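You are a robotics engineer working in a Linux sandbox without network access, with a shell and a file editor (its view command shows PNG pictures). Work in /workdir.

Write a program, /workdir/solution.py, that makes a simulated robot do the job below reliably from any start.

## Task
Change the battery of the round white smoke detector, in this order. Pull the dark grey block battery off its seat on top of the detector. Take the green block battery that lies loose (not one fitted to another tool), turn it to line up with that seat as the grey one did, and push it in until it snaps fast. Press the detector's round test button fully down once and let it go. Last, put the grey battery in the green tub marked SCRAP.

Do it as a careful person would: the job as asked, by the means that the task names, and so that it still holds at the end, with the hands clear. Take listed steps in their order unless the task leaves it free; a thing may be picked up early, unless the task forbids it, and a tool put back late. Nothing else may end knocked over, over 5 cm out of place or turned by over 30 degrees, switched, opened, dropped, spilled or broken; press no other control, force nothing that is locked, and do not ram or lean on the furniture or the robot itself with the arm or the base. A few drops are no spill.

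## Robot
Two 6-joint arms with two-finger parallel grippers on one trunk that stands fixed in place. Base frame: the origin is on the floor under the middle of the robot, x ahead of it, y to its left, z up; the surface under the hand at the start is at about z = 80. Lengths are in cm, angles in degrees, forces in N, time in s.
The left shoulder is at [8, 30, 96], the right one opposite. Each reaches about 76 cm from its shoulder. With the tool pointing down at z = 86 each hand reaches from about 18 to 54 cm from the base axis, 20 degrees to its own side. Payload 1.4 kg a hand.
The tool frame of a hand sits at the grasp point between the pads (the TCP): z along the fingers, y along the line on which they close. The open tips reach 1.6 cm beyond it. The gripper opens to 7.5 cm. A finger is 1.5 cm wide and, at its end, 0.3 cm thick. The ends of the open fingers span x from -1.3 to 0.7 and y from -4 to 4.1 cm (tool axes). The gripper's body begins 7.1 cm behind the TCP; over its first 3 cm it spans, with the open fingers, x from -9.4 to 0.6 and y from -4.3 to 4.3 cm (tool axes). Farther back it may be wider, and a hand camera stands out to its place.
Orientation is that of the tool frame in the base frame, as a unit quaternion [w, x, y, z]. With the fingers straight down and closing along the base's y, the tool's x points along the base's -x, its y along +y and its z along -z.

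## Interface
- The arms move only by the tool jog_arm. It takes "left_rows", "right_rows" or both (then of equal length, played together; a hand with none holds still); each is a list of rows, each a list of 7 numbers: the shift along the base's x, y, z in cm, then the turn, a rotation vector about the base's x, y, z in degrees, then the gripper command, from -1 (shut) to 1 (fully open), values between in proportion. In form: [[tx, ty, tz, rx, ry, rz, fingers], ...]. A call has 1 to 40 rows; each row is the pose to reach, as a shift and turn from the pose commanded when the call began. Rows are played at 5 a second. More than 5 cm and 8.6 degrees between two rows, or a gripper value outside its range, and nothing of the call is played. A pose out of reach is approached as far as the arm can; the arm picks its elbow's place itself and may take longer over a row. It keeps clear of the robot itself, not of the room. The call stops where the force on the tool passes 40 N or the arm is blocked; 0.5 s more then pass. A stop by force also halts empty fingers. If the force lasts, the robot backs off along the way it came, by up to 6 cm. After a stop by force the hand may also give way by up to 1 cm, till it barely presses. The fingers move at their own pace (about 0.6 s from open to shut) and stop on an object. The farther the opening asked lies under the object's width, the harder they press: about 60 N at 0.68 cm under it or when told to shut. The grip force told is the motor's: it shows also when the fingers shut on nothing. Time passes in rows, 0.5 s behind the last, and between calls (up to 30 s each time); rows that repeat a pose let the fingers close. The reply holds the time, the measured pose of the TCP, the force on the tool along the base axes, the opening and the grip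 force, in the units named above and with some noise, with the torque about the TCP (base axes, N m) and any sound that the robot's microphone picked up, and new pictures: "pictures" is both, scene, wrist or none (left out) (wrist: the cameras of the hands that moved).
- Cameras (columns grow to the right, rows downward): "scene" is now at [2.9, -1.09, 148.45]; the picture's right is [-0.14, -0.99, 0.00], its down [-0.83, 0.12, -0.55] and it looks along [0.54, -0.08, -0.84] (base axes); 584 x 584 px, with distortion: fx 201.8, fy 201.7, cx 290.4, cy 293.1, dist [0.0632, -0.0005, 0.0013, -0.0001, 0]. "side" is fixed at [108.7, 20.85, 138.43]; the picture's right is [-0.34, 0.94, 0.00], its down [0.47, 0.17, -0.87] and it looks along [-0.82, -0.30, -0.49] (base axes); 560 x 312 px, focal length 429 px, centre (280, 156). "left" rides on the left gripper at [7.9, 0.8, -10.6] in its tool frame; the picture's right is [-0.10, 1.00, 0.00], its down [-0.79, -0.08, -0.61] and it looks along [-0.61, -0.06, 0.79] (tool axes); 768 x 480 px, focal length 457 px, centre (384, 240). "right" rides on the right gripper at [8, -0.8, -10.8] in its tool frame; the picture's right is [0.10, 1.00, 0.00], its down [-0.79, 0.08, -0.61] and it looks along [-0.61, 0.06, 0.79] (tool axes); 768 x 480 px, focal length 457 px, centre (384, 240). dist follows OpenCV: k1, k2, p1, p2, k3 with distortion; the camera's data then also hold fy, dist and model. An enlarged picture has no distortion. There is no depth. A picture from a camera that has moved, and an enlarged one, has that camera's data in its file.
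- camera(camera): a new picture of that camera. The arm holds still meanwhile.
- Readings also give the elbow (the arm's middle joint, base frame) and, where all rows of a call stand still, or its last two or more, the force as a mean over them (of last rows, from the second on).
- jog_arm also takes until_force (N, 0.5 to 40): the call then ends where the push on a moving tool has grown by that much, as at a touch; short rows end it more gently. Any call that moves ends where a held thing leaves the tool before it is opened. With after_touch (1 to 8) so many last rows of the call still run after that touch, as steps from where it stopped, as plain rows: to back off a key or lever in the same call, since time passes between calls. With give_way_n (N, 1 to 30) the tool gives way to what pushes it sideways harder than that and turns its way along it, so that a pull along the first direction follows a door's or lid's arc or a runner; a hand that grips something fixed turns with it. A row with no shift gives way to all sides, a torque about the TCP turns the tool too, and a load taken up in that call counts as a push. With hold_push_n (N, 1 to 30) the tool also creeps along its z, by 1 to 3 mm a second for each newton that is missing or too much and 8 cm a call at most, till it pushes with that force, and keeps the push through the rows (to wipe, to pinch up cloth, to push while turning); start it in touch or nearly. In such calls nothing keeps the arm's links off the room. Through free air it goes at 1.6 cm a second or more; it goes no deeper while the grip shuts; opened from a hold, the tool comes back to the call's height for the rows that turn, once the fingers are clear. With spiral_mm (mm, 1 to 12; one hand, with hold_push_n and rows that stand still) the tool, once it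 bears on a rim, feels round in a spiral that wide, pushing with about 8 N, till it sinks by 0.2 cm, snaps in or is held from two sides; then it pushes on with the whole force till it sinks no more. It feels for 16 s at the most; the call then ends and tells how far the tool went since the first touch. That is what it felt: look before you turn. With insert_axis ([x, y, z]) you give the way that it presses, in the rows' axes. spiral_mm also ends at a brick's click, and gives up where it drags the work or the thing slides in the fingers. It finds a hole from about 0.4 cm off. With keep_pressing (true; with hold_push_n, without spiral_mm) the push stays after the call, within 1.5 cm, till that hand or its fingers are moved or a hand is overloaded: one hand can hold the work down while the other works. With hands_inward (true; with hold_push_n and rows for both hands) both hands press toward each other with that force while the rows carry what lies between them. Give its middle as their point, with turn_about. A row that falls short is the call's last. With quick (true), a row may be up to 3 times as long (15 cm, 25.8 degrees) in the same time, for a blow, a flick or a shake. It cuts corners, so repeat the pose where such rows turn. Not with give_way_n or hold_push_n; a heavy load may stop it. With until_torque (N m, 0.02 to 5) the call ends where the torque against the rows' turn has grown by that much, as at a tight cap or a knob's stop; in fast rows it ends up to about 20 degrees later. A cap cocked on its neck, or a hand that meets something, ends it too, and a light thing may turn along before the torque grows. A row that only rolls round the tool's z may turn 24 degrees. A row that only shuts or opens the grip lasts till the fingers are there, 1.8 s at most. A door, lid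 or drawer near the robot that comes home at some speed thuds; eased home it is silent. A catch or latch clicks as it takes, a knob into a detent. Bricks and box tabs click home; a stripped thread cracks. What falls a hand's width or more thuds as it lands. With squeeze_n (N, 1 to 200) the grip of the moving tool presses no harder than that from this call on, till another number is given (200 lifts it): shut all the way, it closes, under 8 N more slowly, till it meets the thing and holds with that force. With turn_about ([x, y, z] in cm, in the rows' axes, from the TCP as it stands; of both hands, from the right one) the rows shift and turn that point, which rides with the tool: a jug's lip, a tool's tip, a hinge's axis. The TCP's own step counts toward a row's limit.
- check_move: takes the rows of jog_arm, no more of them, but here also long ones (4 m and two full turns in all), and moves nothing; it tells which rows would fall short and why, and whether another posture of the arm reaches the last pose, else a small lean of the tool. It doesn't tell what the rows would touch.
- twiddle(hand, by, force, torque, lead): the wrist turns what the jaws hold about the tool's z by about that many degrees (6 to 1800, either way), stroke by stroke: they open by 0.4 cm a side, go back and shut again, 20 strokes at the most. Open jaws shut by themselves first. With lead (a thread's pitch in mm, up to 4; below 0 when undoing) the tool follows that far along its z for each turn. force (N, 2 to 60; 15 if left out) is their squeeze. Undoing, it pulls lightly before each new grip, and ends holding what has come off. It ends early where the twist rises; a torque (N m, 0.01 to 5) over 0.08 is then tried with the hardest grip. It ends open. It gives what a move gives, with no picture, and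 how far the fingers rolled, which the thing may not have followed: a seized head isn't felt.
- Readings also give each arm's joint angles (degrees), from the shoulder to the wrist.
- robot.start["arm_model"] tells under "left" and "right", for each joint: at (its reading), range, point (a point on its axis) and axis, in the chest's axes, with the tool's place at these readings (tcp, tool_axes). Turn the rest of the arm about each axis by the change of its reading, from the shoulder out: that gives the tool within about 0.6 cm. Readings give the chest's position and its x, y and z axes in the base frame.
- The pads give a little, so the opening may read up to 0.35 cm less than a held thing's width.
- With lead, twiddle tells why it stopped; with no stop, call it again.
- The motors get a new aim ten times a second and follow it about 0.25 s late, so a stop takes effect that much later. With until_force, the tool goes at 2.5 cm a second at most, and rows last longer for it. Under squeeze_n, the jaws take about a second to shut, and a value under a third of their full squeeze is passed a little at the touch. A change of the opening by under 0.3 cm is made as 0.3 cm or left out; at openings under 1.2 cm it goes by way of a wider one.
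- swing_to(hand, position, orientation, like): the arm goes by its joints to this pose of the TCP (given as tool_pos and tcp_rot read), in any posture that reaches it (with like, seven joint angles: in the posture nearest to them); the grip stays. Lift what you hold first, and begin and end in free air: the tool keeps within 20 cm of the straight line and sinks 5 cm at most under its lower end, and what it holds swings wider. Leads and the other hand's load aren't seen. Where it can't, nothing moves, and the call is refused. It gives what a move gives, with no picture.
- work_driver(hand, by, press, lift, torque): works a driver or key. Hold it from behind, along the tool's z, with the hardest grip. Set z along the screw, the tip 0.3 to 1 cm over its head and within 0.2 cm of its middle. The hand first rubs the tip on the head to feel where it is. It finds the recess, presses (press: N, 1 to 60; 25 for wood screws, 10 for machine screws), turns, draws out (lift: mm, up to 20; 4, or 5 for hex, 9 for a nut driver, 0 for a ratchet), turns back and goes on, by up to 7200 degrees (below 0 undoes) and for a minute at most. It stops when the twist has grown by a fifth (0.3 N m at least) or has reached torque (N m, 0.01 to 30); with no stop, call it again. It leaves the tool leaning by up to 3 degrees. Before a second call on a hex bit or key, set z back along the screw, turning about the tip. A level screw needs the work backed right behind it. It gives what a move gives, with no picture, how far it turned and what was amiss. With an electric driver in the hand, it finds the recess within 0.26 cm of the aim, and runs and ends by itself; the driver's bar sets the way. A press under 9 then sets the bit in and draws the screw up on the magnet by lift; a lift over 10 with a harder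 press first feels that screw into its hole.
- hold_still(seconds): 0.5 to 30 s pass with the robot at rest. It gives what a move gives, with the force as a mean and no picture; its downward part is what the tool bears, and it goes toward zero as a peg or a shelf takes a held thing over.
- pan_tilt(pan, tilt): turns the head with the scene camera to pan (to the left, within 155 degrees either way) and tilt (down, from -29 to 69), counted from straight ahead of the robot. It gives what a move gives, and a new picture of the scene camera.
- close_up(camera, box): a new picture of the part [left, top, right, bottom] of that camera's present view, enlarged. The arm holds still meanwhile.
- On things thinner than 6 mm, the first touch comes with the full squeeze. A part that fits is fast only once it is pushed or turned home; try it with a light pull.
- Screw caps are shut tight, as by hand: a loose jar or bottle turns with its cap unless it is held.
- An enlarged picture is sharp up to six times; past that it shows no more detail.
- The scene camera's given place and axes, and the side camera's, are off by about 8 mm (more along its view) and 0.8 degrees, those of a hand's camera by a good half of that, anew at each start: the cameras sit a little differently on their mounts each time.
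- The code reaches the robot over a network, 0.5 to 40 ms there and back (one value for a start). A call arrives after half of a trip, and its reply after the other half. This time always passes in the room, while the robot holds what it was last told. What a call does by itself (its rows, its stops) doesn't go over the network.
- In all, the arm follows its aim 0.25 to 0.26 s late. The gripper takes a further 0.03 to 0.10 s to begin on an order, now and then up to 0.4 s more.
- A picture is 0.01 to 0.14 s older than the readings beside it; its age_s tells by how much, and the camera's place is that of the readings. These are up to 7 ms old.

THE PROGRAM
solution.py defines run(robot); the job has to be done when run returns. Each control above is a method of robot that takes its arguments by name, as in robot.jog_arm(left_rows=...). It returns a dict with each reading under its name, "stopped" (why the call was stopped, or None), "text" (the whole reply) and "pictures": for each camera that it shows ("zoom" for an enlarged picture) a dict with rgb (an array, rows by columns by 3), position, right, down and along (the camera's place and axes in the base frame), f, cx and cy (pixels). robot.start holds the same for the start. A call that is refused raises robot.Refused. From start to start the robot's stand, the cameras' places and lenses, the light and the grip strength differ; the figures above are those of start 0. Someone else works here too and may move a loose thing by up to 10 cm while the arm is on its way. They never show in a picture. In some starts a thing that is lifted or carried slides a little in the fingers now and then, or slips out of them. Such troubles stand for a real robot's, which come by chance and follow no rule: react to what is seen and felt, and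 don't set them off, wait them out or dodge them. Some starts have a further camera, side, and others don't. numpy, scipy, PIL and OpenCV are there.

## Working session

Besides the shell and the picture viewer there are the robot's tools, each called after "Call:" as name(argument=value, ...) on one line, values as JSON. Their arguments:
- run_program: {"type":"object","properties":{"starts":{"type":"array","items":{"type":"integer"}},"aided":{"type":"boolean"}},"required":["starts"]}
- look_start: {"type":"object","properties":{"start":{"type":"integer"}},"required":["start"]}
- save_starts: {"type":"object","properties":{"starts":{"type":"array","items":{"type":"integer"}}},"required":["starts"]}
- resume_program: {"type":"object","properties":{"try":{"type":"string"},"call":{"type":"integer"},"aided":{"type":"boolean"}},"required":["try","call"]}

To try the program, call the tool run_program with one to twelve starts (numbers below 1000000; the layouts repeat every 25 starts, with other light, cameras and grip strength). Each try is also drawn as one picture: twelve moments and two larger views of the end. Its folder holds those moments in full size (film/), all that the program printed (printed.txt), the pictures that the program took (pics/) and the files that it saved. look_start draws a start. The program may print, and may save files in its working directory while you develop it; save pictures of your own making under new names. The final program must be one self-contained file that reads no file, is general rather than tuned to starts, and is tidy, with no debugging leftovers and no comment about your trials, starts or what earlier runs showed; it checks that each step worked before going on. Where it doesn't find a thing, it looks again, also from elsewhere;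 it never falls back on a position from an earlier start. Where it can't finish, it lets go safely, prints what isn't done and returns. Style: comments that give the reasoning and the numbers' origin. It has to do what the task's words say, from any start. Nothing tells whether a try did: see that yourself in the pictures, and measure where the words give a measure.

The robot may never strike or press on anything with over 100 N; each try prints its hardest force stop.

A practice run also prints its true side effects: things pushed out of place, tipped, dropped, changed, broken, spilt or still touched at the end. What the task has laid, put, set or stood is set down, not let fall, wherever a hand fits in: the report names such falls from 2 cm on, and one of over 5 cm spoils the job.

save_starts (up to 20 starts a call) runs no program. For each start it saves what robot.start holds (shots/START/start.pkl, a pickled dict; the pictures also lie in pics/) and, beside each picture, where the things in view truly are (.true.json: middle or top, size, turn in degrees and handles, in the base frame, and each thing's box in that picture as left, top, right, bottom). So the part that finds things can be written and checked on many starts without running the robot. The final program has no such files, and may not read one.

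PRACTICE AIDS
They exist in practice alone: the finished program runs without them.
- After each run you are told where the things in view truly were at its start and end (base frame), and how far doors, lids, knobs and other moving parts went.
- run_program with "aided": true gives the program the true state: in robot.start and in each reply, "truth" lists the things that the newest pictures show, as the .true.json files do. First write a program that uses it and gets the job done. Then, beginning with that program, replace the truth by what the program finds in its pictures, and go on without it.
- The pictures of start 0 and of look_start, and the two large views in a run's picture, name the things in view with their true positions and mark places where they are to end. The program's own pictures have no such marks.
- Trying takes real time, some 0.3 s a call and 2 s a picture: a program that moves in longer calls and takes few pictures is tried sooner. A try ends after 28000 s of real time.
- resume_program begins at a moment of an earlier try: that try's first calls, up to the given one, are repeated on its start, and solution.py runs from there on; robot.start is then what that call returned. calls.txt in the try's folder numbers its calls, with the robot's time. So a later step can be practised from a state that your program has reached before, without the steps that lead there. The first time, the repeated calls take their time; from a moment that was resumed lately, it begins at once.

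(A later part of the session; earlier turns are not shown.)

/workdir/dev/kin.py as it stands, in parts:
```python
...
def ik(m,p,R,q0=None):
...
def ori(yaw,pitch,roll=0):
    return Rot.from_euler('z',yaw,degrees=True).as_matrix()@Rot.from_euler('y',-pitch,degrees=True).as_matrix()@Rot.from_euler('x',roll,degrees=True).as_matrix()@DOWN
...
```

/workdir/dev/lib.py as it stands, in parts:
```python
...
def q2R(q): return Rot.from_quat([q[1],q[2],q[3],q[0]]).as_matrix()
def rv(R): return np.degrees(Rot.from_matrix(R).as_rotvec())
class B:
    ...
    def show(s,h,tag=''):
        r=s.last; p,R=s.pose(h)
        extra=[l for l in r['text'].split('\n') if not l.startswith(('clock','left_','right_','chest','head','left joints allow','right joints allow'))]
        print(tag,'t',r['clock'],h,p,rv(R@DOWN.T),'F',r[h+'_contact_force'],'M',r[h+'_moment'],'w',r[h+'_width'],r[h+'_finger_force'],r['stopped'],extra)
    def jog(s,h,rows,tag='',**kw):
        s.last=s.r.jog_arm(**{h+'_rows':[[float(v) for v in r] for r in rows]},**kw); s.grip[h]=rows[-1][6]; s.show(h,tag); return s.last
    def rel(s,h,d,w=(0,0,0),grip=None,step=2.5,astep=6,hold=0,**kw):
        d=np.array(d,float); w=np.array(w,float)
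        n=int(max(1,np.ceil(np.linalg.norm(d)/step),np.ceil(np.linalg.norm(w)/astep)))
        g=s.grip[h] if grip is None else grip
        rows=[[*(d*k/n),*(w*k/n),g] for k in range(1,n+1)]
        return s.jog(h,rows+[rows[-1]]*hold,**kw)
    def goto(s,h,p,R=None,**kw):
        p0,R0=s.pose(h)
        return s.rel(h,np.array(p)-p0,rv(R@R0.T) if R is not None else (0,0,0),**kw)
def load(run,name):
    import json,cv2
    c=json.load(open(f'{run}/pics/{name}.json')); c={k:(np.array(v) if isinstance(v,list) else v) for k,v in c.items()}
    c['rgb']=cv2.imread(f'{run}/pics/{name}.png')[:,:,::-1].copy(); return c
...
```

View /workdir/runs/005_start0/film.png

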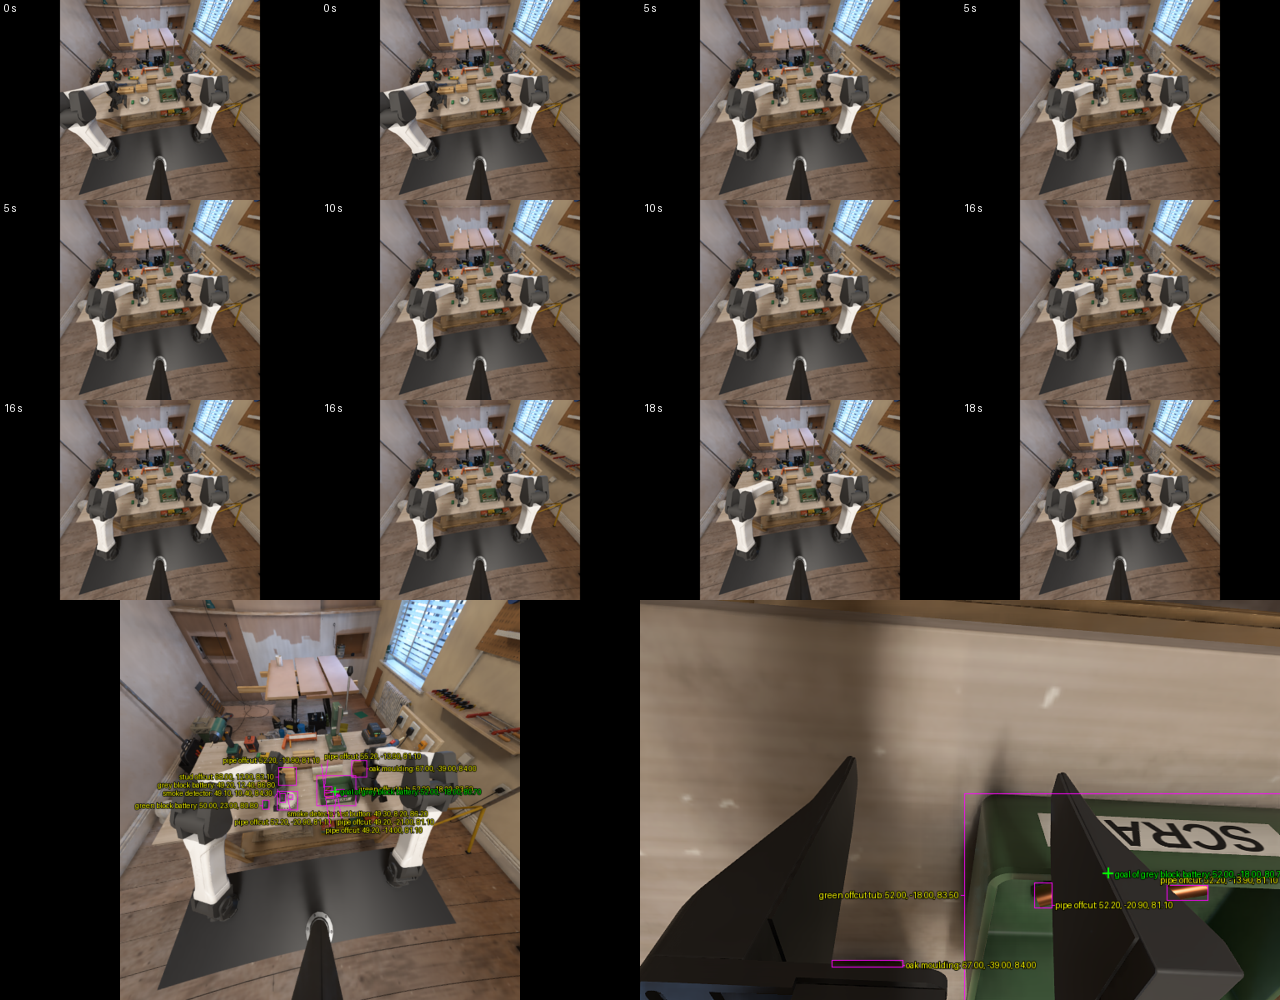

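```bash
cd /workdir; ls runs/005_start0/pics; cat > dev/mont.py <<'EOF'
import sys,cv2,numpy as np
# usage: mont.py out cols width files...
out,cols,w=sys.argv[1],int(sys.argv[2]),int(sys.argv[3])
ims=[]
for f in sys.argv[4:]:
    im=cv2.imread(f); im=cv2.resize(im,(w,int(im.shape[0]*w/im.shape[1])),interpolation=cv2.INTER_AREA)
    cv2.putText(im,'/'.join(f.split('/')[-3::2])[:-4],(3,12),0,0.4,(0,255,255),1); ims.append(im)
rows=[]
for i in range(0,len(ims),cols):
    r=ims[i:i+cols]; h=max(x.shape[0] for x in r)
    r=[np.pad(x,((0,h-x.shape[0]),(0,0),(0,0))) for x in r]+[np.zeros((h,w,3),np.uint8)]*(cols-len(r))
    rows.append(np.hstack(r))
cv2.imwrite(out,np.vstack(rows))
EOF
python3 dev/mont.py view/a.png 2 600 $(ls runs/005_start0/pics/*{left,zoom}.png | grep -v 000 | sort | head -6)
```

```text
004_left.json
004_left.png
007_left.json
007_left.png
008_zoom.json
008_zoom.png
009_left.json
009_left.png
010_zoom.json
010_zoom.png
019_zoom.json
019_zoom.png
020_left.json
020_left.png
021_zoom.json
021_zoom.png
022_zoom.json
022_zoom.png
```

View /workdir/view/a.png

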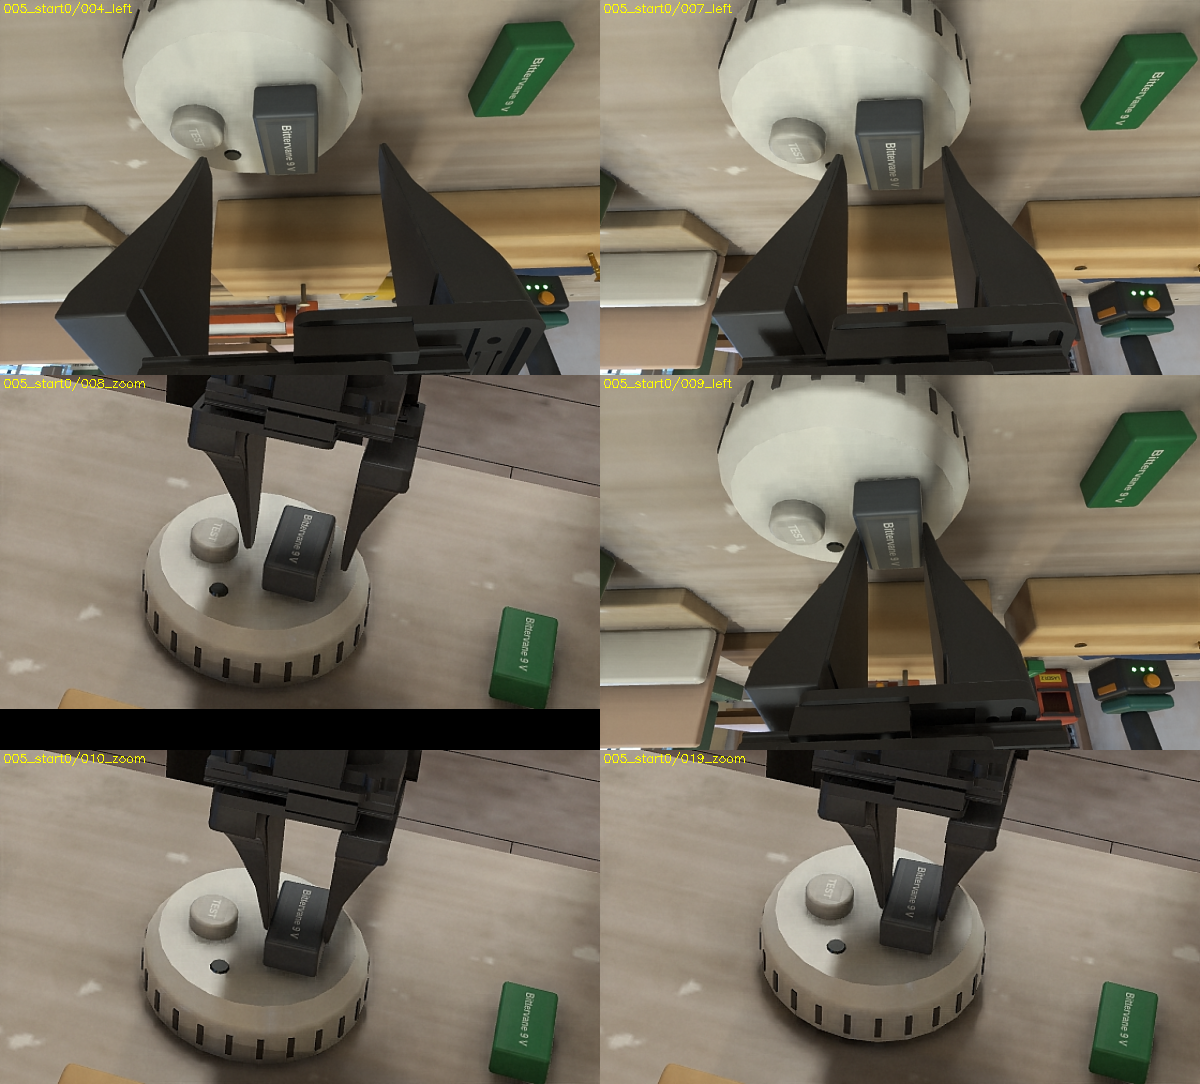

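```bash
cd /workdir/dev; cat > hold_search.py <<'EOF'
from kin import *
from scipy.spatial import cKDTree
d=pickle.load(open('../shots/0/start.pkl','rb')); M=d['arm_model']
def box(x,y,z,n=6):
    return np.array(np.meshgrid(np.linspace(*x,n),np.linspace(*y,n),np.linspace(*z,n))).reshape(3,-1).T
def hand(w):
    P=[box((-9.4,0.6),(-4.3,4.3),(-10.1,-7.1),9),box((-7.4,-1.4),(-3,3),(-20,-10)),box((5.5,10.5),(-3,3),(-13.5,-9.5)),box((0,6),(-1,1),(-14,-11))]
    for t in np.linspace(0,1,12):
        z=1.6-8.7*t
        for s in (-1,1): P.append(box((-0.7-6.5*t,0.5-2.5*t),(s*w/2,s*(w/2+0.3+2*t*t)),(z,z),3))
    return np.vstack(P)
def tilt(th,phi,yaw):
    ax=np.array([np.sin(np.radians(phi)),-np.cos(np.radians(phi)),0])
    return Rot.from_rotvec(ax*np.radians(th)).as_matrix()@ori(yaw,0)
np.set_printoptions(precision=0,suppress=True)
for det in ((50,10),(50,0),(45,5)):
    c=np.array([*det,83.])
    L=hand(3.5)@ori(0,25).T+c+[0,2,2.2]; T=cKDTree(L)
    out=[]
    for th in (20,25,30,35,40,45,50):
      for phi in (30,45,60,75,90):
        for yaw in (-60,-40,-20,0,20,45):
            R=tilt(th,phi,yaw); tip=c+[-3,-1,0]; p=tip-1.6*R[:,2]
            H=hand(0)@R.T+p
            dist=T.query(H[H[:,2]>87])[0].min()
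            if dist<1.5: continue
            q,e=ik(M['right'],p+[0,0,3],R)
            if e>0.05: continue
            q,e=ik(M['right'],p,R)
            if e<0.05 and q[3]>30: out.append((th,phi,yaw,round(dist,1),q))
    print(det)
    for o in out[:14]: print(o)
EOF
python3 hold_search.py
```

```text
(50, 10)
(40, 90, -40, np.float64(1.6), array([30., 58.,  0., 65., 35., 56., 76.]))
(45, 75, -20, np.float64(1.6), array([31., 49.,  0., 82., 13., 61., 61.]))
(45, 75, 0, np.float64(1.6), array([32., 50.,  0., 78., 16., 61., 42.]))
(45, 90, -40, np.float64(2.4), array([29., 57.,  0., 70., 28., 52., 78.]))
(45, 90, -20, np.float64(1.9), array([29., 59.,  0., 64., 31., 52., 58.]))
(45, 90, 0, np.float64(1.8), array([30., 60.,  0., 60., 34., 52., 39.]))
(50, 60, -20, np.float64(1.9), array([33., 43.,  0., 98., -7., 70., 62.]))
(50, 60, 0, np.float64(1.8), array([35., 42.,  0., 95., -5., 71., 43.]))
(50, 75, -60, np.float64(1.8), array([ 30.,  48.,   0.,  95.,  -3.,  57., 102.]))
(50, 75, -40, np.float64(1.9), array([30., 48.,  0., 91.,  1., 57., 82.]))
(50, 75, -20, np.float64(2.4), array([30., 49.,  0., 87.,  4., 57., 62.]))
(50, 75, 0, np.float64(2.4), array([31., 49.,  0., 84.,  7., 58., 43.]))
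(50, 90, -60, np.float64(2.0), array([28., 55.,  0., 80., 16., 47., 99.]))
(50, 90, -40, np.float64(3.2), array([28., 57.,  0., 74., 20., 47., 79.]))
(50, 0)
(40, 90, -40, np.float64(1.6), array([19., 50.,  0., 79., 36., 53., 64.]))
(45, 75, -20, np.float64(1.6), array([20., 42.,  0., 95., 14., 55., 50.]))
(45, 75, 0, np.float64(1.6), array([21., 41.,  0., 93., 15., 55., 31.]))
(45, 90, -40, np.float64(2.4), array([18., 50.,  0., 82., 31., 48., 64.]))
(45, 90, -20, np.float64(1.9), array([18., 51.,  0., 78., 34., 48., 45.]))
(45, 90, 0, np.float64(1.8), array([20., 51.,  0., 75., 35., 48., 27.]))
(50, 60, -20, np.float64(1.9), array([ 22.,  35.,   0., 111.,  -9.,  62.,  53.]))
(50, 60, 0, np.float64(1.8), array([ 23.,  34.,   0., 109.,  -7.,  63.,  34.]))
(50, 75, -60, np.float64(1.8), array([ 18.,  41.,   0., 106.,   0.,  50.,  90.]))
(50, 75, -40, np.float64(1.9), array([ 18.,  42.,   0., 102.,   3.,  50.,  70.]))
(50, 75, -20, np.float64(2.4), array([19., 42.,  0., 99.,  6., 50., 51.]))
(50, 75, 0, np.float64(2.4), array([20., 41.,  0., 97.,  8., 51., 32.]))
(50, 90, -60, np.float64(2.0), array([16., 49.,  0., 90., 23., 43., 84.]))
(50, 90, -40, np.float64(3.2), array([17., 51.,  0., 85., 26., 43., 65.]))
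(45, 5)
(40, 90, -40, np.float64(1.6), array([27., 43.,  0., 92., 24., 55., 74.]))
(45, 75, -20, np.float64(1.6), array([ 29.,  37.,   0., 105.,   4.,  59.,  58.]))
(45, 75, 0, np.float64(1.6), array([ 30.,  37.,   0., 102.,   6.,  60.,  40.]))
(45, 90, -40, np.float64(2.4), array([26., 43.,  0., 95., 18., 50., 74.]))
(45, 90, -20, np.float64(1.9), array([27., 44.,  0., 91., 20., 51., 55.]))
(45, 90, 0, np.float64(1.8), array([28., 44.,  0., 89., 22., 51., 36.]))
(50, 60, -20, np.float64(1.9), array([ 31.,  31.,   0., 118., -16.,  68.,  61.]))
(50, 60, 0, np.float64(1.8), array([ 33.,  31.,   0., 116., -13.,  69.,  42.]))
(50, 75, -60, np.float64(1.8), array([ 27.,  37.,   0., 115., -11.,  55.,  99.]))
(50, 75, -40, np.float64(1.9), array([ 27.,  37.,   0., 112.,  -8.,  55.,  79.]))
(50, 75, -20, np.float64(2.4), array([ 28.,  37.,   0., 109.,  -5.,  56.,  60.]))
(50, 75, 0, np.float64(2.4), array([ 29.,  36.,   0., 107.,  -3.,  56.,  41.]))
(50, 90, -60, np.float64(2.0), array([ 25.,  43.,   0., 103.,   8.,  46.,  96.]))
(50, 90, -40, np.float64(3.2), array([25., 44.,  0., 98., 11., 46., 76.]))
```

```bash
cd /workdir; cat >> dev/lib.py <<'EOF'
def tilt(th,phi,yaw):
    ax=np.array([np.sin(np.radians(phi)),-np.cos(np.radians(phi)),0])
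    return Rot.from_rotvec(ax*np.radians(th)).as_matrix()@ori(yaw,0)
EOF
cat > solution.py <<'EOF'
import sys; sys.path.insert(0,'/workdir/dev')
from lib import *
def run(robot):
    b=B(robot)
    def side(): robot.close_up(camera='side', box=[220,140,440,312])
    b.goto('left',[42,25,94],ori(0,25))
    b.goto('left',[48,14,90],ori(0,25),grip=0.15)
    R=tilt(45,85,-10); tip=np.array([47,9,83.]); p=tip-1.6*R[:,2]
    b.rel('right',[0,0,8],grip=-1)
    b.goto('right',p+[-3,-8,10],R)
    b.goto('right',p+[0,0,2],R,pictures='both')
    b.goto('right',p+[0,0,2],R);side()
    robot.camera(camera='left')
    robot.close_up(camera='scene', box=[200,230,320,350])
EOF
```

```text
(no output)
```

Call:
run_program(starts=[0], aided=true)

```text
start 0: the program ran to its end; ended at 11 s after 9 calls; force stops 0; side effects: none; picture: runs/006_start0/film.png
truly, at the start (base frame, cm): smoke detector middle [50.0, 10.0, 81.5], turned 0.0 degrees; smoke detector test button middle [50.0, 7.8, 83.4], slid to -0.0 (shut 0.0, open 0.4); grey block battery middle [50.0, 12.0, 83.9], turned 0.0 degrees; green offcut tub middle [52.0, -18.0, 83.5], turned -90.0 degrees; green block battery middle [50.0, 23.0, 80.8], turned 0.0 degrees; pipe offcut middle [49.2, -21.0, 81.1], turned -81.0 degrees; pipe offcut middle [52.2, -20.9, 81.1], turned -63.0 degrees; pipe offcut middle [49.2, -14.0, 81.1], turned -90.0 degrees; pipe offcut middle [52.2, -13.9, 81.1], turned -72.0 degrees; pipe offcut middle [55.2, -13.9, 81.1], turned -54.0 degrees; oak moulding middle [67.0, -39.0, 84.0], turned -90.0 degrees; fixing batten middle [68.0, 37.0, 82.2], turned -90.0 degrees; skirting sample middle [67.5, -16.0, 85.9], turned -90.0 degrees; stud offcut middle [68.0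, 12.0, 83.1], turned -90.0 degrees; claw hammer middle [80.8, 31.3, 81.6], turned -90.0 degrees; dowel joint block middle [81.0, -20.0, 82.0], turned -90.0 degrees
truly, at the end (base frame, cm): smoke detector middle [50.0, 10.0, 81.5], turned 0.0 degrees; smoke detector test button middle [50.0, 7.8, 83.4], slid to -0.0 (shut 0.0, open 0.4); grey block battery middle [50.0, 12.0, 83.9], turned 0.0 degrees; green offcut tub middle [52.0, -18.0, 83.5], turned -90.0 degrees; green block battery middle [50.0, 23.0, 80.8], turned 0.0 degrees; proud nail middle [68.0, 12.0, 87.3], slid to 0.0 (shut 0.0, open 1.6); stud offcut middle [68.0, 12.0, 83.1], turned -90.0 degrees; pipe offcut middle [49.2, -14.0, 81.1], turned -90.0 degrees; pipe offcut middle [52.2, -13.9, 81.1], turned -72.0 degrees; pipe offcut middle [55.2, -13.9, 81.1], turned -54.0 degrees; sunk screw head middle [68.0, 27.0, 84.4], turned to -0.0 degrees (shut 0.0, open 360.0); pipe offcut middle [49.2, -21.0, 81.1], turned -81.0 degrees; pipe offcut middle [52.2, -20.9, 81.1], turned -63.0 degrees; middle screw head middle [68.0, 37.0, 86.6], turned to -0.0 degrees (shut 0.0, open 360.0); middle screw middle [68.0, 37.0, 85.3], slid to -0.0 (shut 0.0, open 2.2); fixing batten middle [68.0, 37.0, 82.2], turned -90.0 degrees
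truly, parts that move: smoke detector test button slides from 0 (shut) to 4 (open) mm: -0 at the start, -0 to -0 on the way, -0 at the end; sunk screw head turns from 0 (shut) to 360 (open) degrees: -0 at the start, -0 to -0 on the way, -0 at the end; proud nail slides from 0 (shut) to 16 (open) mm: 0 at the start, 0 to 0 on the way, 0 at the end; middle screw head turns from 0 (shut) to 360 (open) degrees: -0 at the start, -0 to -0 on the way, -0 at the end; middle screw slides from 0 (shut) to 22 (open) mm: -0 at the start, -0 to -0 on the way, -0 at the end
 t 1.6 left [41.98 24.97 93.89] [ -0.35 -24.24  -0.35] F [4.8, 0.2, 1.7] M [-0.01, 0.08, -0.07] w 7.5 0.1 None []
 t 3.4 left [47.7 14.  90.2] [  0.   -25.65   0.12] F [-6.9, 4.1, -1.7] M [-0.07, 0.0, -0.06] w 4.31 0.0 None []
 t 4.7 right [ 39.69 -30.04  95.9 ] [0.34 0.34 0.11] F [-0.7, -0.3, -2.1] M [0.03, -0.04, 0.02] w 0.0 46.3 None []
 t 7.8 right [44.15 -0.27 95.26] [44.73 -1.41 -9.89] F [-1.1, -1.1, 0.0] M [-0.03, -0.03, 0.03] w 0.0 46.0 None []
 t 9.6 right [46.67  7.84 86.02] [45.32  0.71 -9.06] F [-9.9, -5.7, 1.4] M [-0.01, 0.06, 0.07] w 0.0 46.3 None []
 t 10.4 right [47.    7.91 86.06] [45.36  0.12 -9.54] F [-2.4, -1.5, 0.8] M [-0.02, -0.05, 0.0] w 0.0 46.1 None []
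```

```bash
cd /workdir; r=$(ls -d runs/* | tail -1); python3 dev/mont.py view/a.png 2 600 $(ls $r/pics/*{left,right,zoom}.png | grep -v 000_ | sort | head -6)
```

```text
(no output)
```

View /workdir/view/a.png

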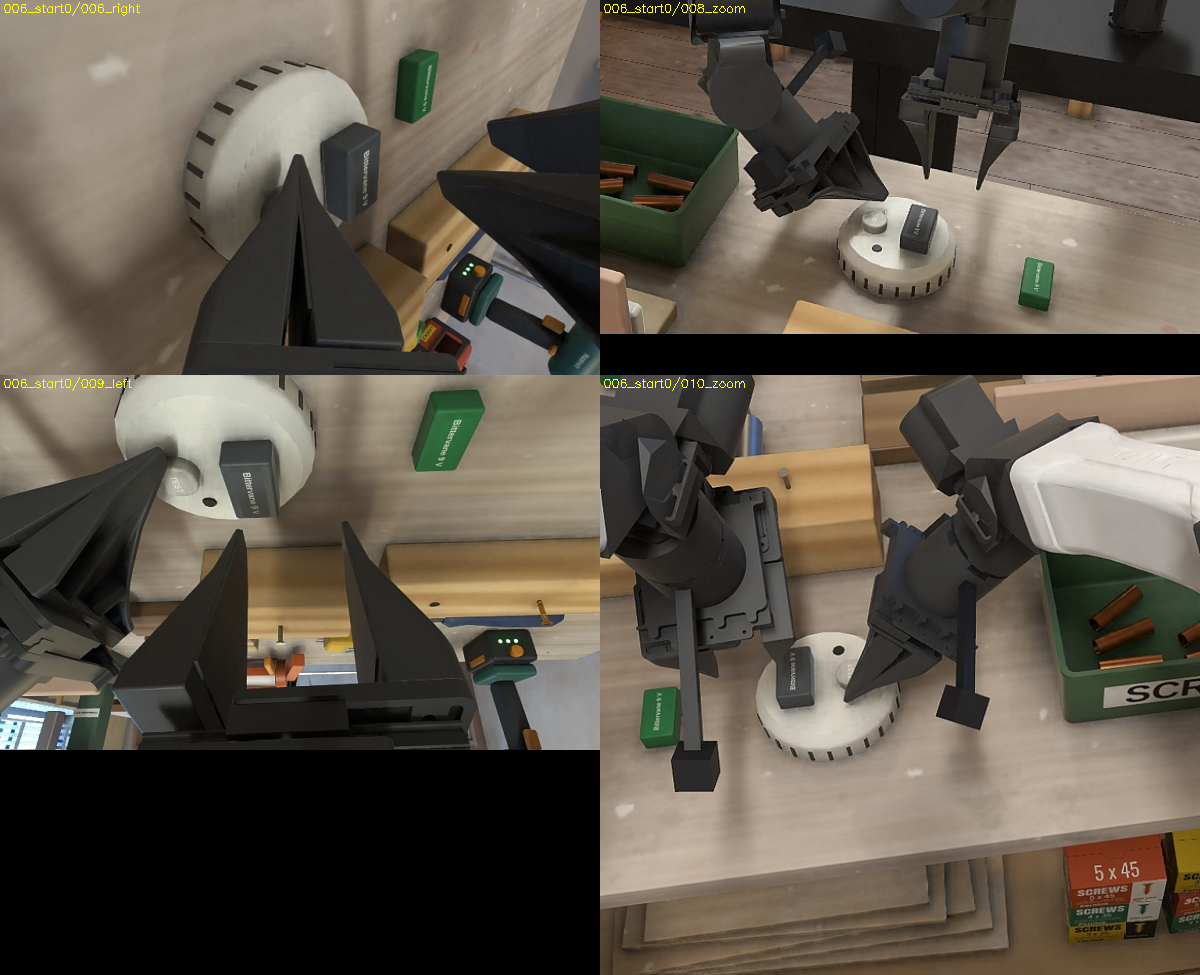

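```bash
cd /workdir; cat > solution.py <<'EOF'
import sys; sys.path.insert(0,'/workdir/dev')
from lib import *
def run(robot):
    b=B(robot,{'left':0.15,'right':-1})
    def side(): robot.close_up(camera='side', box=[250,190,400,300])
    R=tilt(45,72,-5); tip=np.array([46.6,9.6,83.]); p=tip-1.6*R[:,2]
    b.goto('right',p+[0,0,1.5],R)
    b.goto('right',p+[0,0,1.5],R);side()
    b.jog('right',[[0,0,0,0,0,0,-1]]*15,hold_push_n=15,insert_axis=[0,0,-1],keep_pressing=True);side()
    robot.camera(camera='left')
    b.goto('left',[50,11.8,87],ori(0,25))
    b.goto('left',[49.9,11.8,85.3],ori(0,25),step=0.7)
    b.goto('left',[49.9,11.8,85.3],ori(0,25),pictures='wrist',step=0.7);side()
    b.rel('left',[0,0,0],grip=-1,hold=3)
    for i in range(8):
        b.rel('left',[0,0,0.7],hold=2); b.show('right','      ')
    side()
    robot.camera(camera='left')
    robot.camera(camera='right')
EOF
```

```text
(no output)
```

Call:
resume_program(try="006_start0", call=7, aided=true)

```text
start 0: the program ran to its end; ended at 30 s after 22 calls; force stops 0; side effects: smoke detector is still touched; old cell is still touched; picture: runs/007_start0/film.png
truly, at the start (base frame, cm): smoke detector middle [50.0, 10.0, 81.5], turned 0.0 degrees; smoke detector test button middle [50.0, 7.8, 83.4], slid to -0.0 (shut 0.0, open 0.4); grey block battery middle [50.0, 12.0, 83.9], turned 0.0 degrees; green offcut tub middle [52.0, -18.0, 83.5], turned -90.0 degrees; green block battery middle [50.0, 23.0, 80.8], turned 0.0 degrees; pipe offcut middle [49.2, -21.0, 81.1], turned -81.0 degrees; pipe offcut middle [52.2, -20.9, 81.1], turned -63.0 degrees; pipe offcut middle [49.2, -14.0, 81.1], turned -90.0 degrees; pipe offcut middle [52.2, -13.9, 81.1],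 turned -72.0 degrees; pipe offcut middle [55.2, -13.9, 81.1], turned -54.0 degrees; oak moulding middle [67.0, -39.0, 84.0], turned -90.0 degrees; fixing batten middle [68.0, 37.0, 82.2], turned -90.0 degrees; skirting sample middle [67.5, -16.0, 85.9], turned -90.0 degrees; stud offcut middle [68.0, 12.0, 83.1], turned -90.0 degrees; claw hammer middle [80.8, 31.3, 81.6], turned -90.0 degrees; dowel joint block middle [81.0, -20.0, 82.0], turned -90.0 degrees
truly, at the end (base frame, cm): smoke detector middle [50.4, 11.1, 81.5], turned 3.0 degrees; smoke detector test button middle [50.5, 8.9, 83.4], slid to -0.0 (shut 0.0, open 0.4); grey block battery middle [48.8, 12.4, 86.8], turned 2.0 degrees; green offcut tub middle [52.0, -18.0, 83.5], turned -90.0 degrees; green block battery middle [50.0, 23.0, 80.8], turned 0.0 degrees; proud nail middle [68.0, 12.0, 87.3], slid to 0.0 (shut 0.0, open 1.6); stud offcut middle [68.0, 12.0, 83.1], turned -90.0 degrees; sunk screw head middle [68.0, 27.0, 84.4], turned to -0.0 degrees (shut 0.0, open 360.0); pipe offcut middle [49.2, -14.0, 81.1], turned -90.0 degrees; pipe offcut middle [52.2, -13.9, 81.1], turned -72.0 degrees; middle screw head middle [68.0, 37.0, 86.6], turned to -0.0 degrees (shut 0.0, open 360.0); middle screw middle [68.0, 37.0, 85.3], slid to -0.0 (shut 0.0, open 2.2); pipe offcut middle [49.2, -21.0, 81.1], turned -81.0 degrees; pipe offcut middle [52.2, -20.9, 81.1], turned -63.0 degrees; fixing batten middle [68.0, 37.0, 82.2], turned -90.0 degrees; skirting sample middle [67.5, -16.0, 85.9], turned -90.0 degrees
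truly, parts that move: smoke detector test button slides from 0 (shut) to 4 (open) mm: -0 at the start, -0 to -0 on the way, -0 at the end; proud nail slides from 0 (shut) to 16 (open) mm: 0 at the start, 0 to 0 on the way, 0 at the end; sunk screw head turns from 0 (shut) to 360 (open) degrees: -0 at the start, -0 to -0 on the way, -0 at the end; middle screw head turns from 0 (shut) to 360 (open) degrees: -0 at the start, -0 to -0 on the way, -0 at the end; middle screw slides from 0 (shut) to 22 (open) mm: -0 at the start, -0 to -0 on the way, -0 at the end
1  -1.31] F [-3.1, -3.2, 10.6] M [0.0, 0.1, 0.03] w 0.0 45.8 None []
 t 17.1 left [49.91 12.15 86.99] [  0.12 -24.82  -0.12] F [-8.9, 5.1, -1.2] M [-0.02, -0.02, 0.01] w 4.31 0.2 None []
 t 18.2 left [50.73 11.8  86.33] [  0.12 -26.24   0.35] F [-0.4, 0.9, 2.2] M [-0.07, 0.09, -0.02] w 4.28 0.1 None []
 t 19.2 left [50.85 11.8  85.9 ] [  0.   -27.07   0.69] F [2.2, 1.4, 4.5] M [-0.08, 0.12, -0.06] w 4.28 0.1 None []
 t 20.8 left [50.73 12.3  85.64] [  1.39 -27.07   0.12] F [0.1, 2.5, 3.9] M [-0.02, 0.01, -0.1] w 2.52 60.5 None []
 t 22.0 left [50.73 12.31 85.68] [  1.39 -27.07   0.12] F [-2.1, 2.5, -0.3] M [-0.09, -0.1, -0.16] w 2.52 59.5 None []
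       t 22.0 right [48.02 11.   84.61] [ 53.72 -17.31  -0.84] F [-4.0, -4.2, 12.3] M [0.01, 0.12, 0.03] w 0.0 46.3 None []
 t 23.1 left [50.68 12.35 85.74] [  1.5  -26.93   0.23] F [-4.0, 4.5, -3.2] M [-0.12, -0.19, -0.12] w 2.49 60.3 None []
       t 23.1 right [47.99 11.02 84.61] [ 53.72 -17.31  -0.84] F [-2.7, -4.1, 12.8] M [0.0, 0.17, 0.03] w 0.0 45.9 None []
 t 24.2 left [50.53 12.46 85.77] [  1.85 -26.12   0.92] F [-4.0, 4.0, -4.5] M [-0.23, -0.31, -0.07] w 2.49 60.6 None []
       t 24.2 right [47.85 11.04 84.62] [ 53.84 -16.95  -0.72] F [-3.1, -4.5, 12.1] M [-0.02, 0.1, 0.01] w 0.0 45.5 None []
 t 25.4 left [49.64 12.22 86.2 ] [  1.62 -23.65   0.23] F [0.8, 0.6, -1.6] M [0.08, -0.07, -0.01] w 2.49 59.9 None ['heard: pop']
       t 25.4 right [47.81 11.08 84.61] [ 53.94 -16.95  -0.6 ] F [-4.4, -4.0, 12.9] M [-0.01, 0.14, 0.03] w 0.0 45.4 None ['heard: pop']
 t 26.6 left [49.32 12.17 86.64] [  1.38 -22.84   0.  ] F [-0.4, 1.0, -2.9] M [0.05, -0.07, 0.04] w 2.49 60.0 None []
       t 26.6 right [47.82 11.09 84.61] [ 53.99 -16.96  -0.6 ] F [-3.6, -5.9, 11.9] M [0.02, 0.14, 0.06] w 0.0 45.8 None []
 t 27.7 left [49.25 12.05 87.25] [  1.27 -22.73  -0.12] F [0.3, 0.8, -3.0] M [0.06, -0.06, 0.0] w 2.49 59.8 None []
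       t 27.7 right [47.82 11.09 84.61] [ 53.99 -16.96  -0.6 ] F [-3.4, -5.0, 12.2] M [0.05, 0.16, 0.09] w 0.0 45.4 None []
 t 28.9 left [49.21 12.02 87.99] [  1.27 -22.73  -0.23] F [-0.5, 0.4, -3.4] M [0.05, -0.09, -0.01] w 2.49 59.9 None []
       t 28.9 right [47.87 11.11 84.62] [ 53.99 -16.96  -0.6 ] F [-4.2, -4.6, 12.2] M [0.03, 0.22, 0.09] w 0.0 45.6 None []
 t 30.0 left [49.23 12.01 88.57] [  1.27 -22.73  -0.23] F [0.8, 0.0, -2.3] M [0.04, -0.06, -0.01] w 2.49 60.6 None []
       t 30.0 right [47.87 11.12 84.62] [ 53.99 -16.96  -0.6 ] F [-5.0, -4.7, 12.7] M [0.03, 0.16, 0.11] w 0.0 45.9 None []
```

```bash
cd /workdir; r=$(ls -d runs/* | tail -1); python3 dev/mont.py view/a.png 3 560 $(ls $r/pics/*{left,right,zoom}.png | grep -v 000_ | sort | tail -9)
```

```text
(no output)
```

View /workdir/view/a.png

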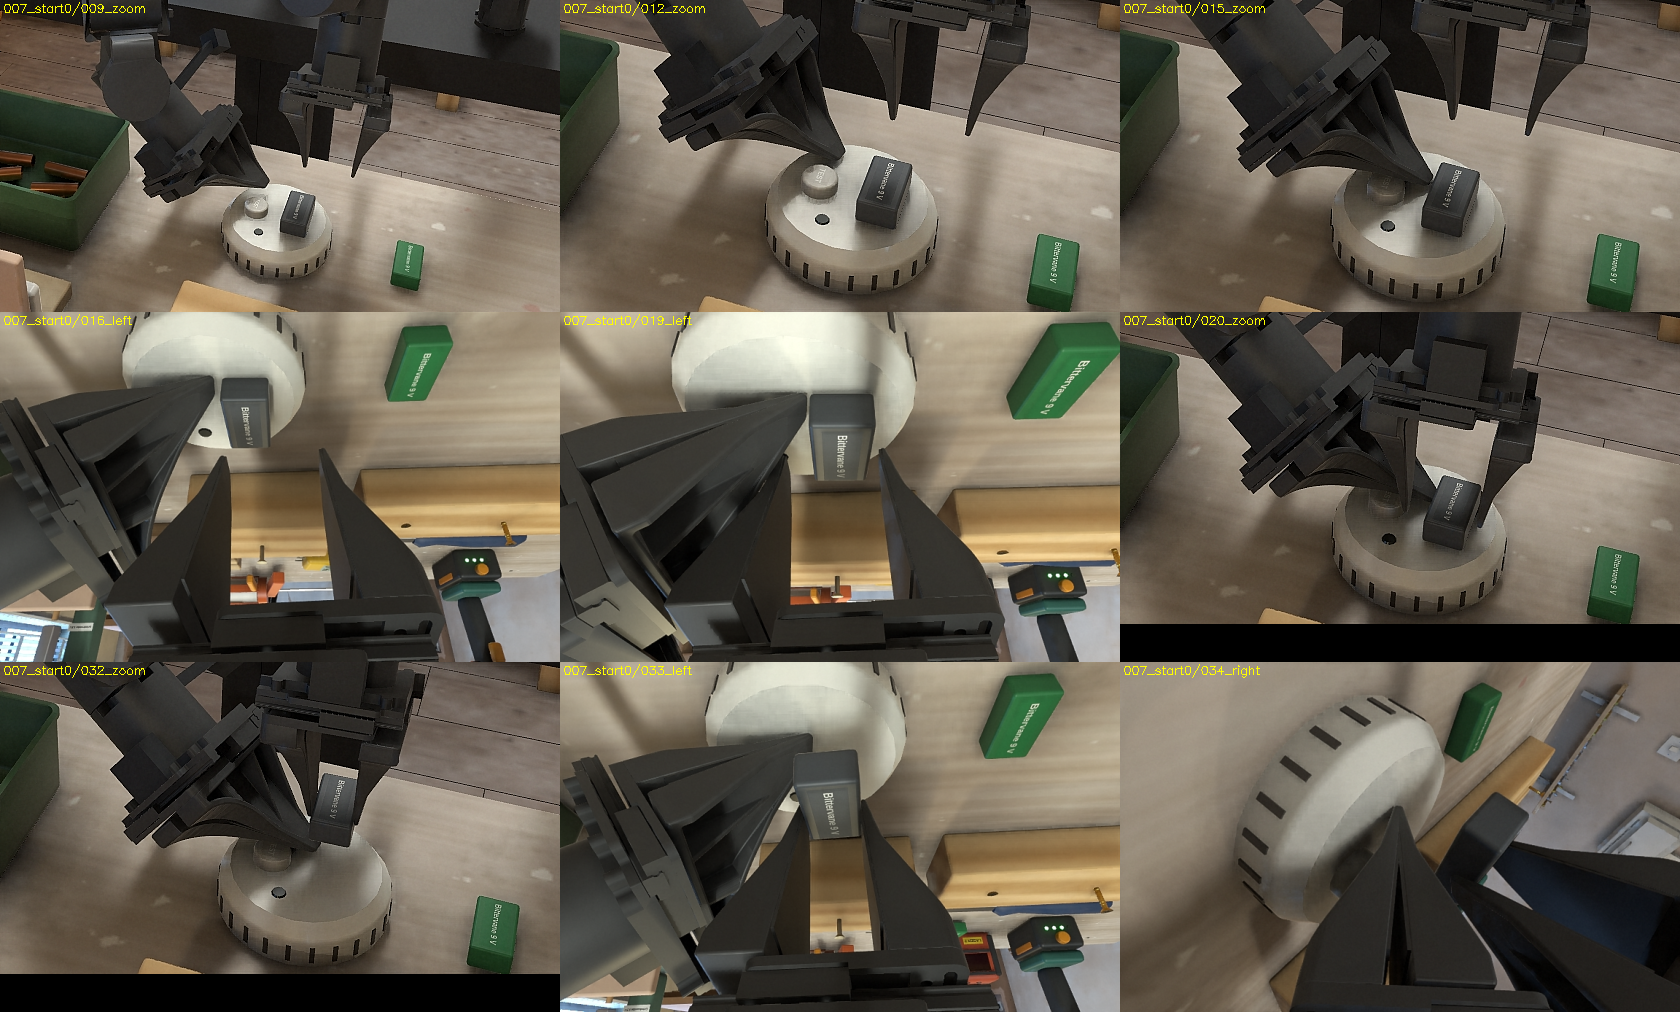

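```bash
cd /workdir; head -5 runs/007_start0/printed.txt | cut -c1-600
```

```text
 t 11.6 right [46.58  8.54 85.18] [ 43.3  -11.53  -5.65] F [6.5, 3.7, -0.8] M [0.03, 0.12, 0.03] w 0.0 46.0 None []
 t 12.3 right [46.14  8.5  85.21] [ 43.3  -12.    -4.71] F [5.4, 2.3, -0.4] M [0.02, 0.08, -0.02] w 0.0 46.1 None []
 t 15.9 right [47.69 10.59 84.73] [ 51.52 -17.01  -1.31] F [-3.1, -3.2, 10.6] M [0.0, 0.1, 0.03] w 0.0 45.8 None []
 t 17.1 left [49.91 12.15 86.99] [  0.12 -24.82  -0.12] F [-8.9, 5.1, -1.2] M [-0.02, -0.02, 0.01] w 4.31 0.2 None []
 t 18.2 left [50.73 11.8  86.33] [  0.12 -26.24   0.35] F [-0.4, 0.9, 2.2] M [-0.07, 0.09, -0.02] w 4.28 0.1 None []
```

```bash
cd /workdir; cat > solution.py <<'EOF'
import sys; sys.path.insert(0,'/workdir/dev')
from lib import *
def run(robot):
    log=[]
    s=robot.start
    p=np.array(s['left_tool_pos']); R=q2R(s['left_tcp_rot'])
    def go(pt,Rt,hold=1,tag=''):
        nonlocal p,R
        d=np.array(pt)-p; w=rv(Rt@R.T)
        n=int(max(1,np.ceil(np.linalg.norm(d)/2.5),np.ceil(np.linalg.norm(w)/6)))
        rows=[[*(d*k/n),*(w*k/n),1] for k in range(1,n+1)]
        r=robot.jog_arm(left_rows=[[float(v) for v in x] for x in rows+[rows[-1]]*hold])
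        p=np.array(pt,float);R=Rt
        log.append((tag,p,R,{k:v for k,v in r.items() if k not in('truth','pictures')}))
    c=np.array([48,8,92.]); R0=ori(0,25)
    go([42,25,95],R0); go(c,R0)
    for ax in range(3):
        for v in list(np.arange(1,7)*0.25)+list(1.5-np.arange(1,13)*0.25)+list(-1.5+np.arange(1,7)*0.25):
            go(c+np.eye(3)[ax]*v,R0,tag='xyz'[ax])
    for ax in range(3):
        for v in list(np.arange(1,5))+list(4-np.arange(1,9))+list(-4+np.arange(1,5)):
            go(c,Rot.from_rotvec(np.eye(3)[ax]*np.radians(v)).as_matrix()@R0,tag='r'+'xyz'[ax])
    for i in range(4): go(c,R0,hold=10,tag='wait')
    pickle.dump((s['arm_model'],log),open('log.pkl','wb'))
EOF
```

```text
(no output)
```

Call:
run_program(starts=[0,14], aided=true)

```text
start 0: the program ran to its end; ended at 129 s after 126 calls; force stops 0; side effects: none; picture: runs/008_start0/film.png
truly, at the start (base frame, cm): smoke detector middle [50.0, 10.0, 81.5], turned 0.0 degrees; smoke detector test button middle [50.0, 7.8, 83.4], slid to -0.0 (shut 0.0, open 0.4); grey block battery middle [50.0, 12.0, 83.9], turned 0.0 degrees; green offcut tub middle [52.0, -18.0, 83.5], turned -90.0 degrees; green block battery middle [50.0, 23.0, 80.8], turned 0.0 degrees; pipe offcut middle [49.2, -21.0, 81.1], turned -81.0 degrees; pipe offcut middle [52.2, -20.9, 81.1], turned -63.0 degrees; pipe offcut middle [49.2, -14.0, 81.1], turned -90.0 degrees; pipe offcut middle [52.2, -13.9, 81.1], turned -72.0 degrees; pipe offcut middle [55.2, -13.9, 81.1], turned -54.0 degrees; oak moulding middle [67.0, -39.0, 84.0], turned -90.0 degrees; fixing batten middle [68.0, 37.0, 82.2], turned -90.0 degrees; skirting sample middle [67.5, -16.0, 85.9], turned -90.0 degrees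; stud offcut middle [68.0, 12.0, 83.1], turned -90.0 degrees; claw hammer middle [80.8, 31.3, 81.6], turned -90.0 degrees; dowel joint block middle [81.0, -20.0, 82.0], turned -90.0 degrees
truly, at the end (base frame, cm): smoke detector middle [50.0, 10.0, 81.5], turned 0.0 degrees; smoke detector test button middle [50.0, 7.8, 83.4], slid to -0.0 (shut 0.0, open 0.4); grey block battery middle [50.0, 12.0, 83.9], turned 0.0 degrees; green offcut tub middle [52.0, -18.0, 83.5], turned -90.0 degrees; pipe offcut middle [49.2, -21.0, 81.1], turned -81.0 degrees; pipe offcut middle [52.2, -20.9, 81.1], turned -63.0 degrees; green block battery middle [50.0, 23.0, 80.8], turned 0.0 degrees; pipe offcut middle [49.2, -14.0, 81.1], turned -90.0 degrees; pipe offcut middle [52.2, -13.9, 81.1], turned -72.0 degrees; stud offcut middle [68.0, 12.0, 83.1], turned -90.0 degrees; pipe offcut middle [55.2, -13.9, 81.1], turned -54.0 degrees; oak moulding middle [67.0, -39.0, 84.0], turned -90.0 degrees; skirting sample middle [67.5, -16.0, 85.9], turned -90.0 degrees; dark floorboard offcut middle [80.0, -2.0, 81.1], turned -90.0 degrees; fixing batten middle [68.0, 37.0, 82.2], turned -90.0 degrees; dowel joint block middle [81.0, -20.0, 82.0], turned -90.0 degrees
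truly, parts that move: smoke detector test button slides from 0 (shut) to 4 (open) mm: -0 at the start, -0 to -0 on the way, -0 at the end

start 14: the program ran to its end; ended at 127 s after 126 calls; force stops 0; side effects: none; picture: runs/008_start14/film.png
truly, at the start (base frame, cm): smoke detector middle [45.0, 5.0, 81.5], turned 0.0 degrees; smoke detector test button middle [45.0, 2.8, 83.4], slid to -0.0 (shut 0.0, open 0.4); grey block battery middle [45.0, 7.0, 83.9], turned 0.0 degrees; green offcut tub middle [47.0, -23.0, 83.5], turned -90.0 degrees; green block battery middle [45.0, 18.0, 80.8], turned 0.0 degrees; pipe offcut middle [44.2, -26.0, 81.1], turned -81.0 degrees; pipe offcut middle [47.2, -25.9, 81.1], turned -63.0 degrees; pipe offcut middle [44.2, -19.0, 81.1], turned -90.0 degrees; pipe offcut middle [47.2, -18.9, 81.1], turned -72.0 degrees; pipe offcut middle [50.2, -18.9, 81.1], turned -54.0 degrees; fixing batten middle [63.0, 32.0, 82.2], turned -90.0 degrees; sunk screw head middle [63.0, 22.0, 84.4], turned to -0.0 degrees (shut 0.0, open 360.0); proud nail middle [63.0, 7.0, 87.3], slid to 0.0 (shut 0.0, open 1.6); stud offcut middle [63.0, 7.0, 83.1], turned -90.0 degrees; skirting sample middle [62.5, -21.0, 85.9], turned -90.0 degrees; oak moulding middle [62.0, -44.0, 84.0], turned -90.0 degrees
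truly, at the end (base frame, cm): smoke detector middle [45.0, 5.0, 81.5], turned 0.0 degrees; smoke detector test button middle [45.0, 2.8, 83.4], slid to -0.0 (shut 0.0, open 0.4); grey block battery middle [45.0, 7.0, 83.9], turned 0.0 degrees; green offcut tub middle [47.0, -23.0, 83.5], turned -90.0 degrees; pipe offcut middle [44.2, -26.0, 81.1], turned -81.0 degrees; green block battery middle [45.0, 18.0, 80.8], turned 0.0 degrees; proud nail middle [63.0, 7.0, 87.3], slid to 0.0 (shut 0.0, open 1.6); stud offcut middle [63.0, 7.0, 83.1], turned -90.0 degrees; pipe offcut middle [47.2, -25.9, 81.1], turned -63.0 degrees; pipe offcut middle [44.2, -19.0, 81.1], turned -90.0 degrees; pipe offcut middle [47.2, -18.9, 81.1], turned -72.0 degrees; sunk screw head middle [63.0, 22.0, 84.4], turned to -0.0 degrees (shut 0.0, open 360.0); pipe offcut middle [50.2, -18.9, 81.1], turned -54.0 degrees; fixing batten middle [63.0, 32.0, 82.2], turned -90.0 degrees; dark floorboard offcut middle [75.0, -7.0, 81.1], turned -90.0 degrees; skirting sample middle [62.5, -21.0, 85.9], turned -90.0 degrees
truly, parts that move: smoke detector test button slides from 0 (shut) to 4 (open) mm: -0 at the start, -0 to -0 on the way, -0 at the end; sunk screw head turns from 0 (shut) to 360 (open) degrees: -0 at the start, -0 to -0 on the way, -0 at the end; proud nail slides from 0 (shut) to 16 (open) mm: 0 at the start, 0 to 0 on the way, 0 at the end
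```

```bash
cd /workdir/dev; python3 -c "import matplotlib" ; cat > plot.py <<'EOF'
import cv2,numpy as np
COL=[(255,0,0),(0,160,0),(0,0,255),(200,0,200),(0,160,200),(120,120,0),(0,0,0)]
def panel(series,title='',w=800,h=170):
    im=np.full((h,w,3),255,np.uint8)
    allv=np.concatenate([np.asarray(s,float) for s in series]); lo,hi=allv.min(),allv.max()+1e-9
    Y=lambda v:(h-10-(np.asarray(v)-lo)/(hi-lo)*(h-25))
    if lo<0<hi: cv2.line(im,(0,int(Y(0))),(w,int(Y(0))),(200,200,200))
    for s,c in zip(series,COL):
        x=np.linspace(50,w-5,len(s)); cv2.polylines(im,[np.c_[x,Y(s)].astype(np.int32)],False,c,1,cv2.LINE_AA)
    cv2.putText(im,f'{hi:.2f}',(2,20),0,0.4,(0,0,0));cv2.putText(im,f'{lo:.2f}',(2,h-5),0,0.4,(0,0,0));cv2.putText(im,title,(60,12),0,0.4,(0,0,0))
    cv2.rectangle(im,(0,0),(w-1,h-1),(150,150,150))
    return im
EOF
cat > ana1.py <<'EOF'
from kin import *; from plot import *; from lib import q2R
import glob
cols=[]
for f in sorted(glob.glob('../runs/*/log.pkl'))[-2:]:
    M,log=pickle.load(open(f,'rb')); m=M['left']; log=log[1:]
    qc=np.array([ik(m,p,R)[0] for t,p,R,r in log]); q=np.array([ik(m,np.array(r['left_tool_pos']),q2R(r['left_tcp_rot']))[0] for t,p,R,r in log])
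    P=[panel([qc[:,j]-qc[0,j],q[:,j]-qc[0,j],qc[:,j]-q[:,j]],f'joint {j} cmd/meas/diff',h=140) for j in (0,1,3,4,5,6)]
    P.append(panel(list(np.array([r['left_contact_force'] for t,p,R,r in log]).T),'F',h=140))
    P.append(panel(list(np.array([r['left_tool_pos']-p for t,p,R,r in log]).T),'err',h=140))
    cols.append(np.vstack(P))
cv2.imwrite('../view/a.png',np.hstack(cols))
EOF
python3 ana1.py
```

```text
Traceback (most recent call last):
  File "<string>", line 1, in <module>
    import matplotlib
ModuleNotFoundError: No module named 'matplotlib'
```

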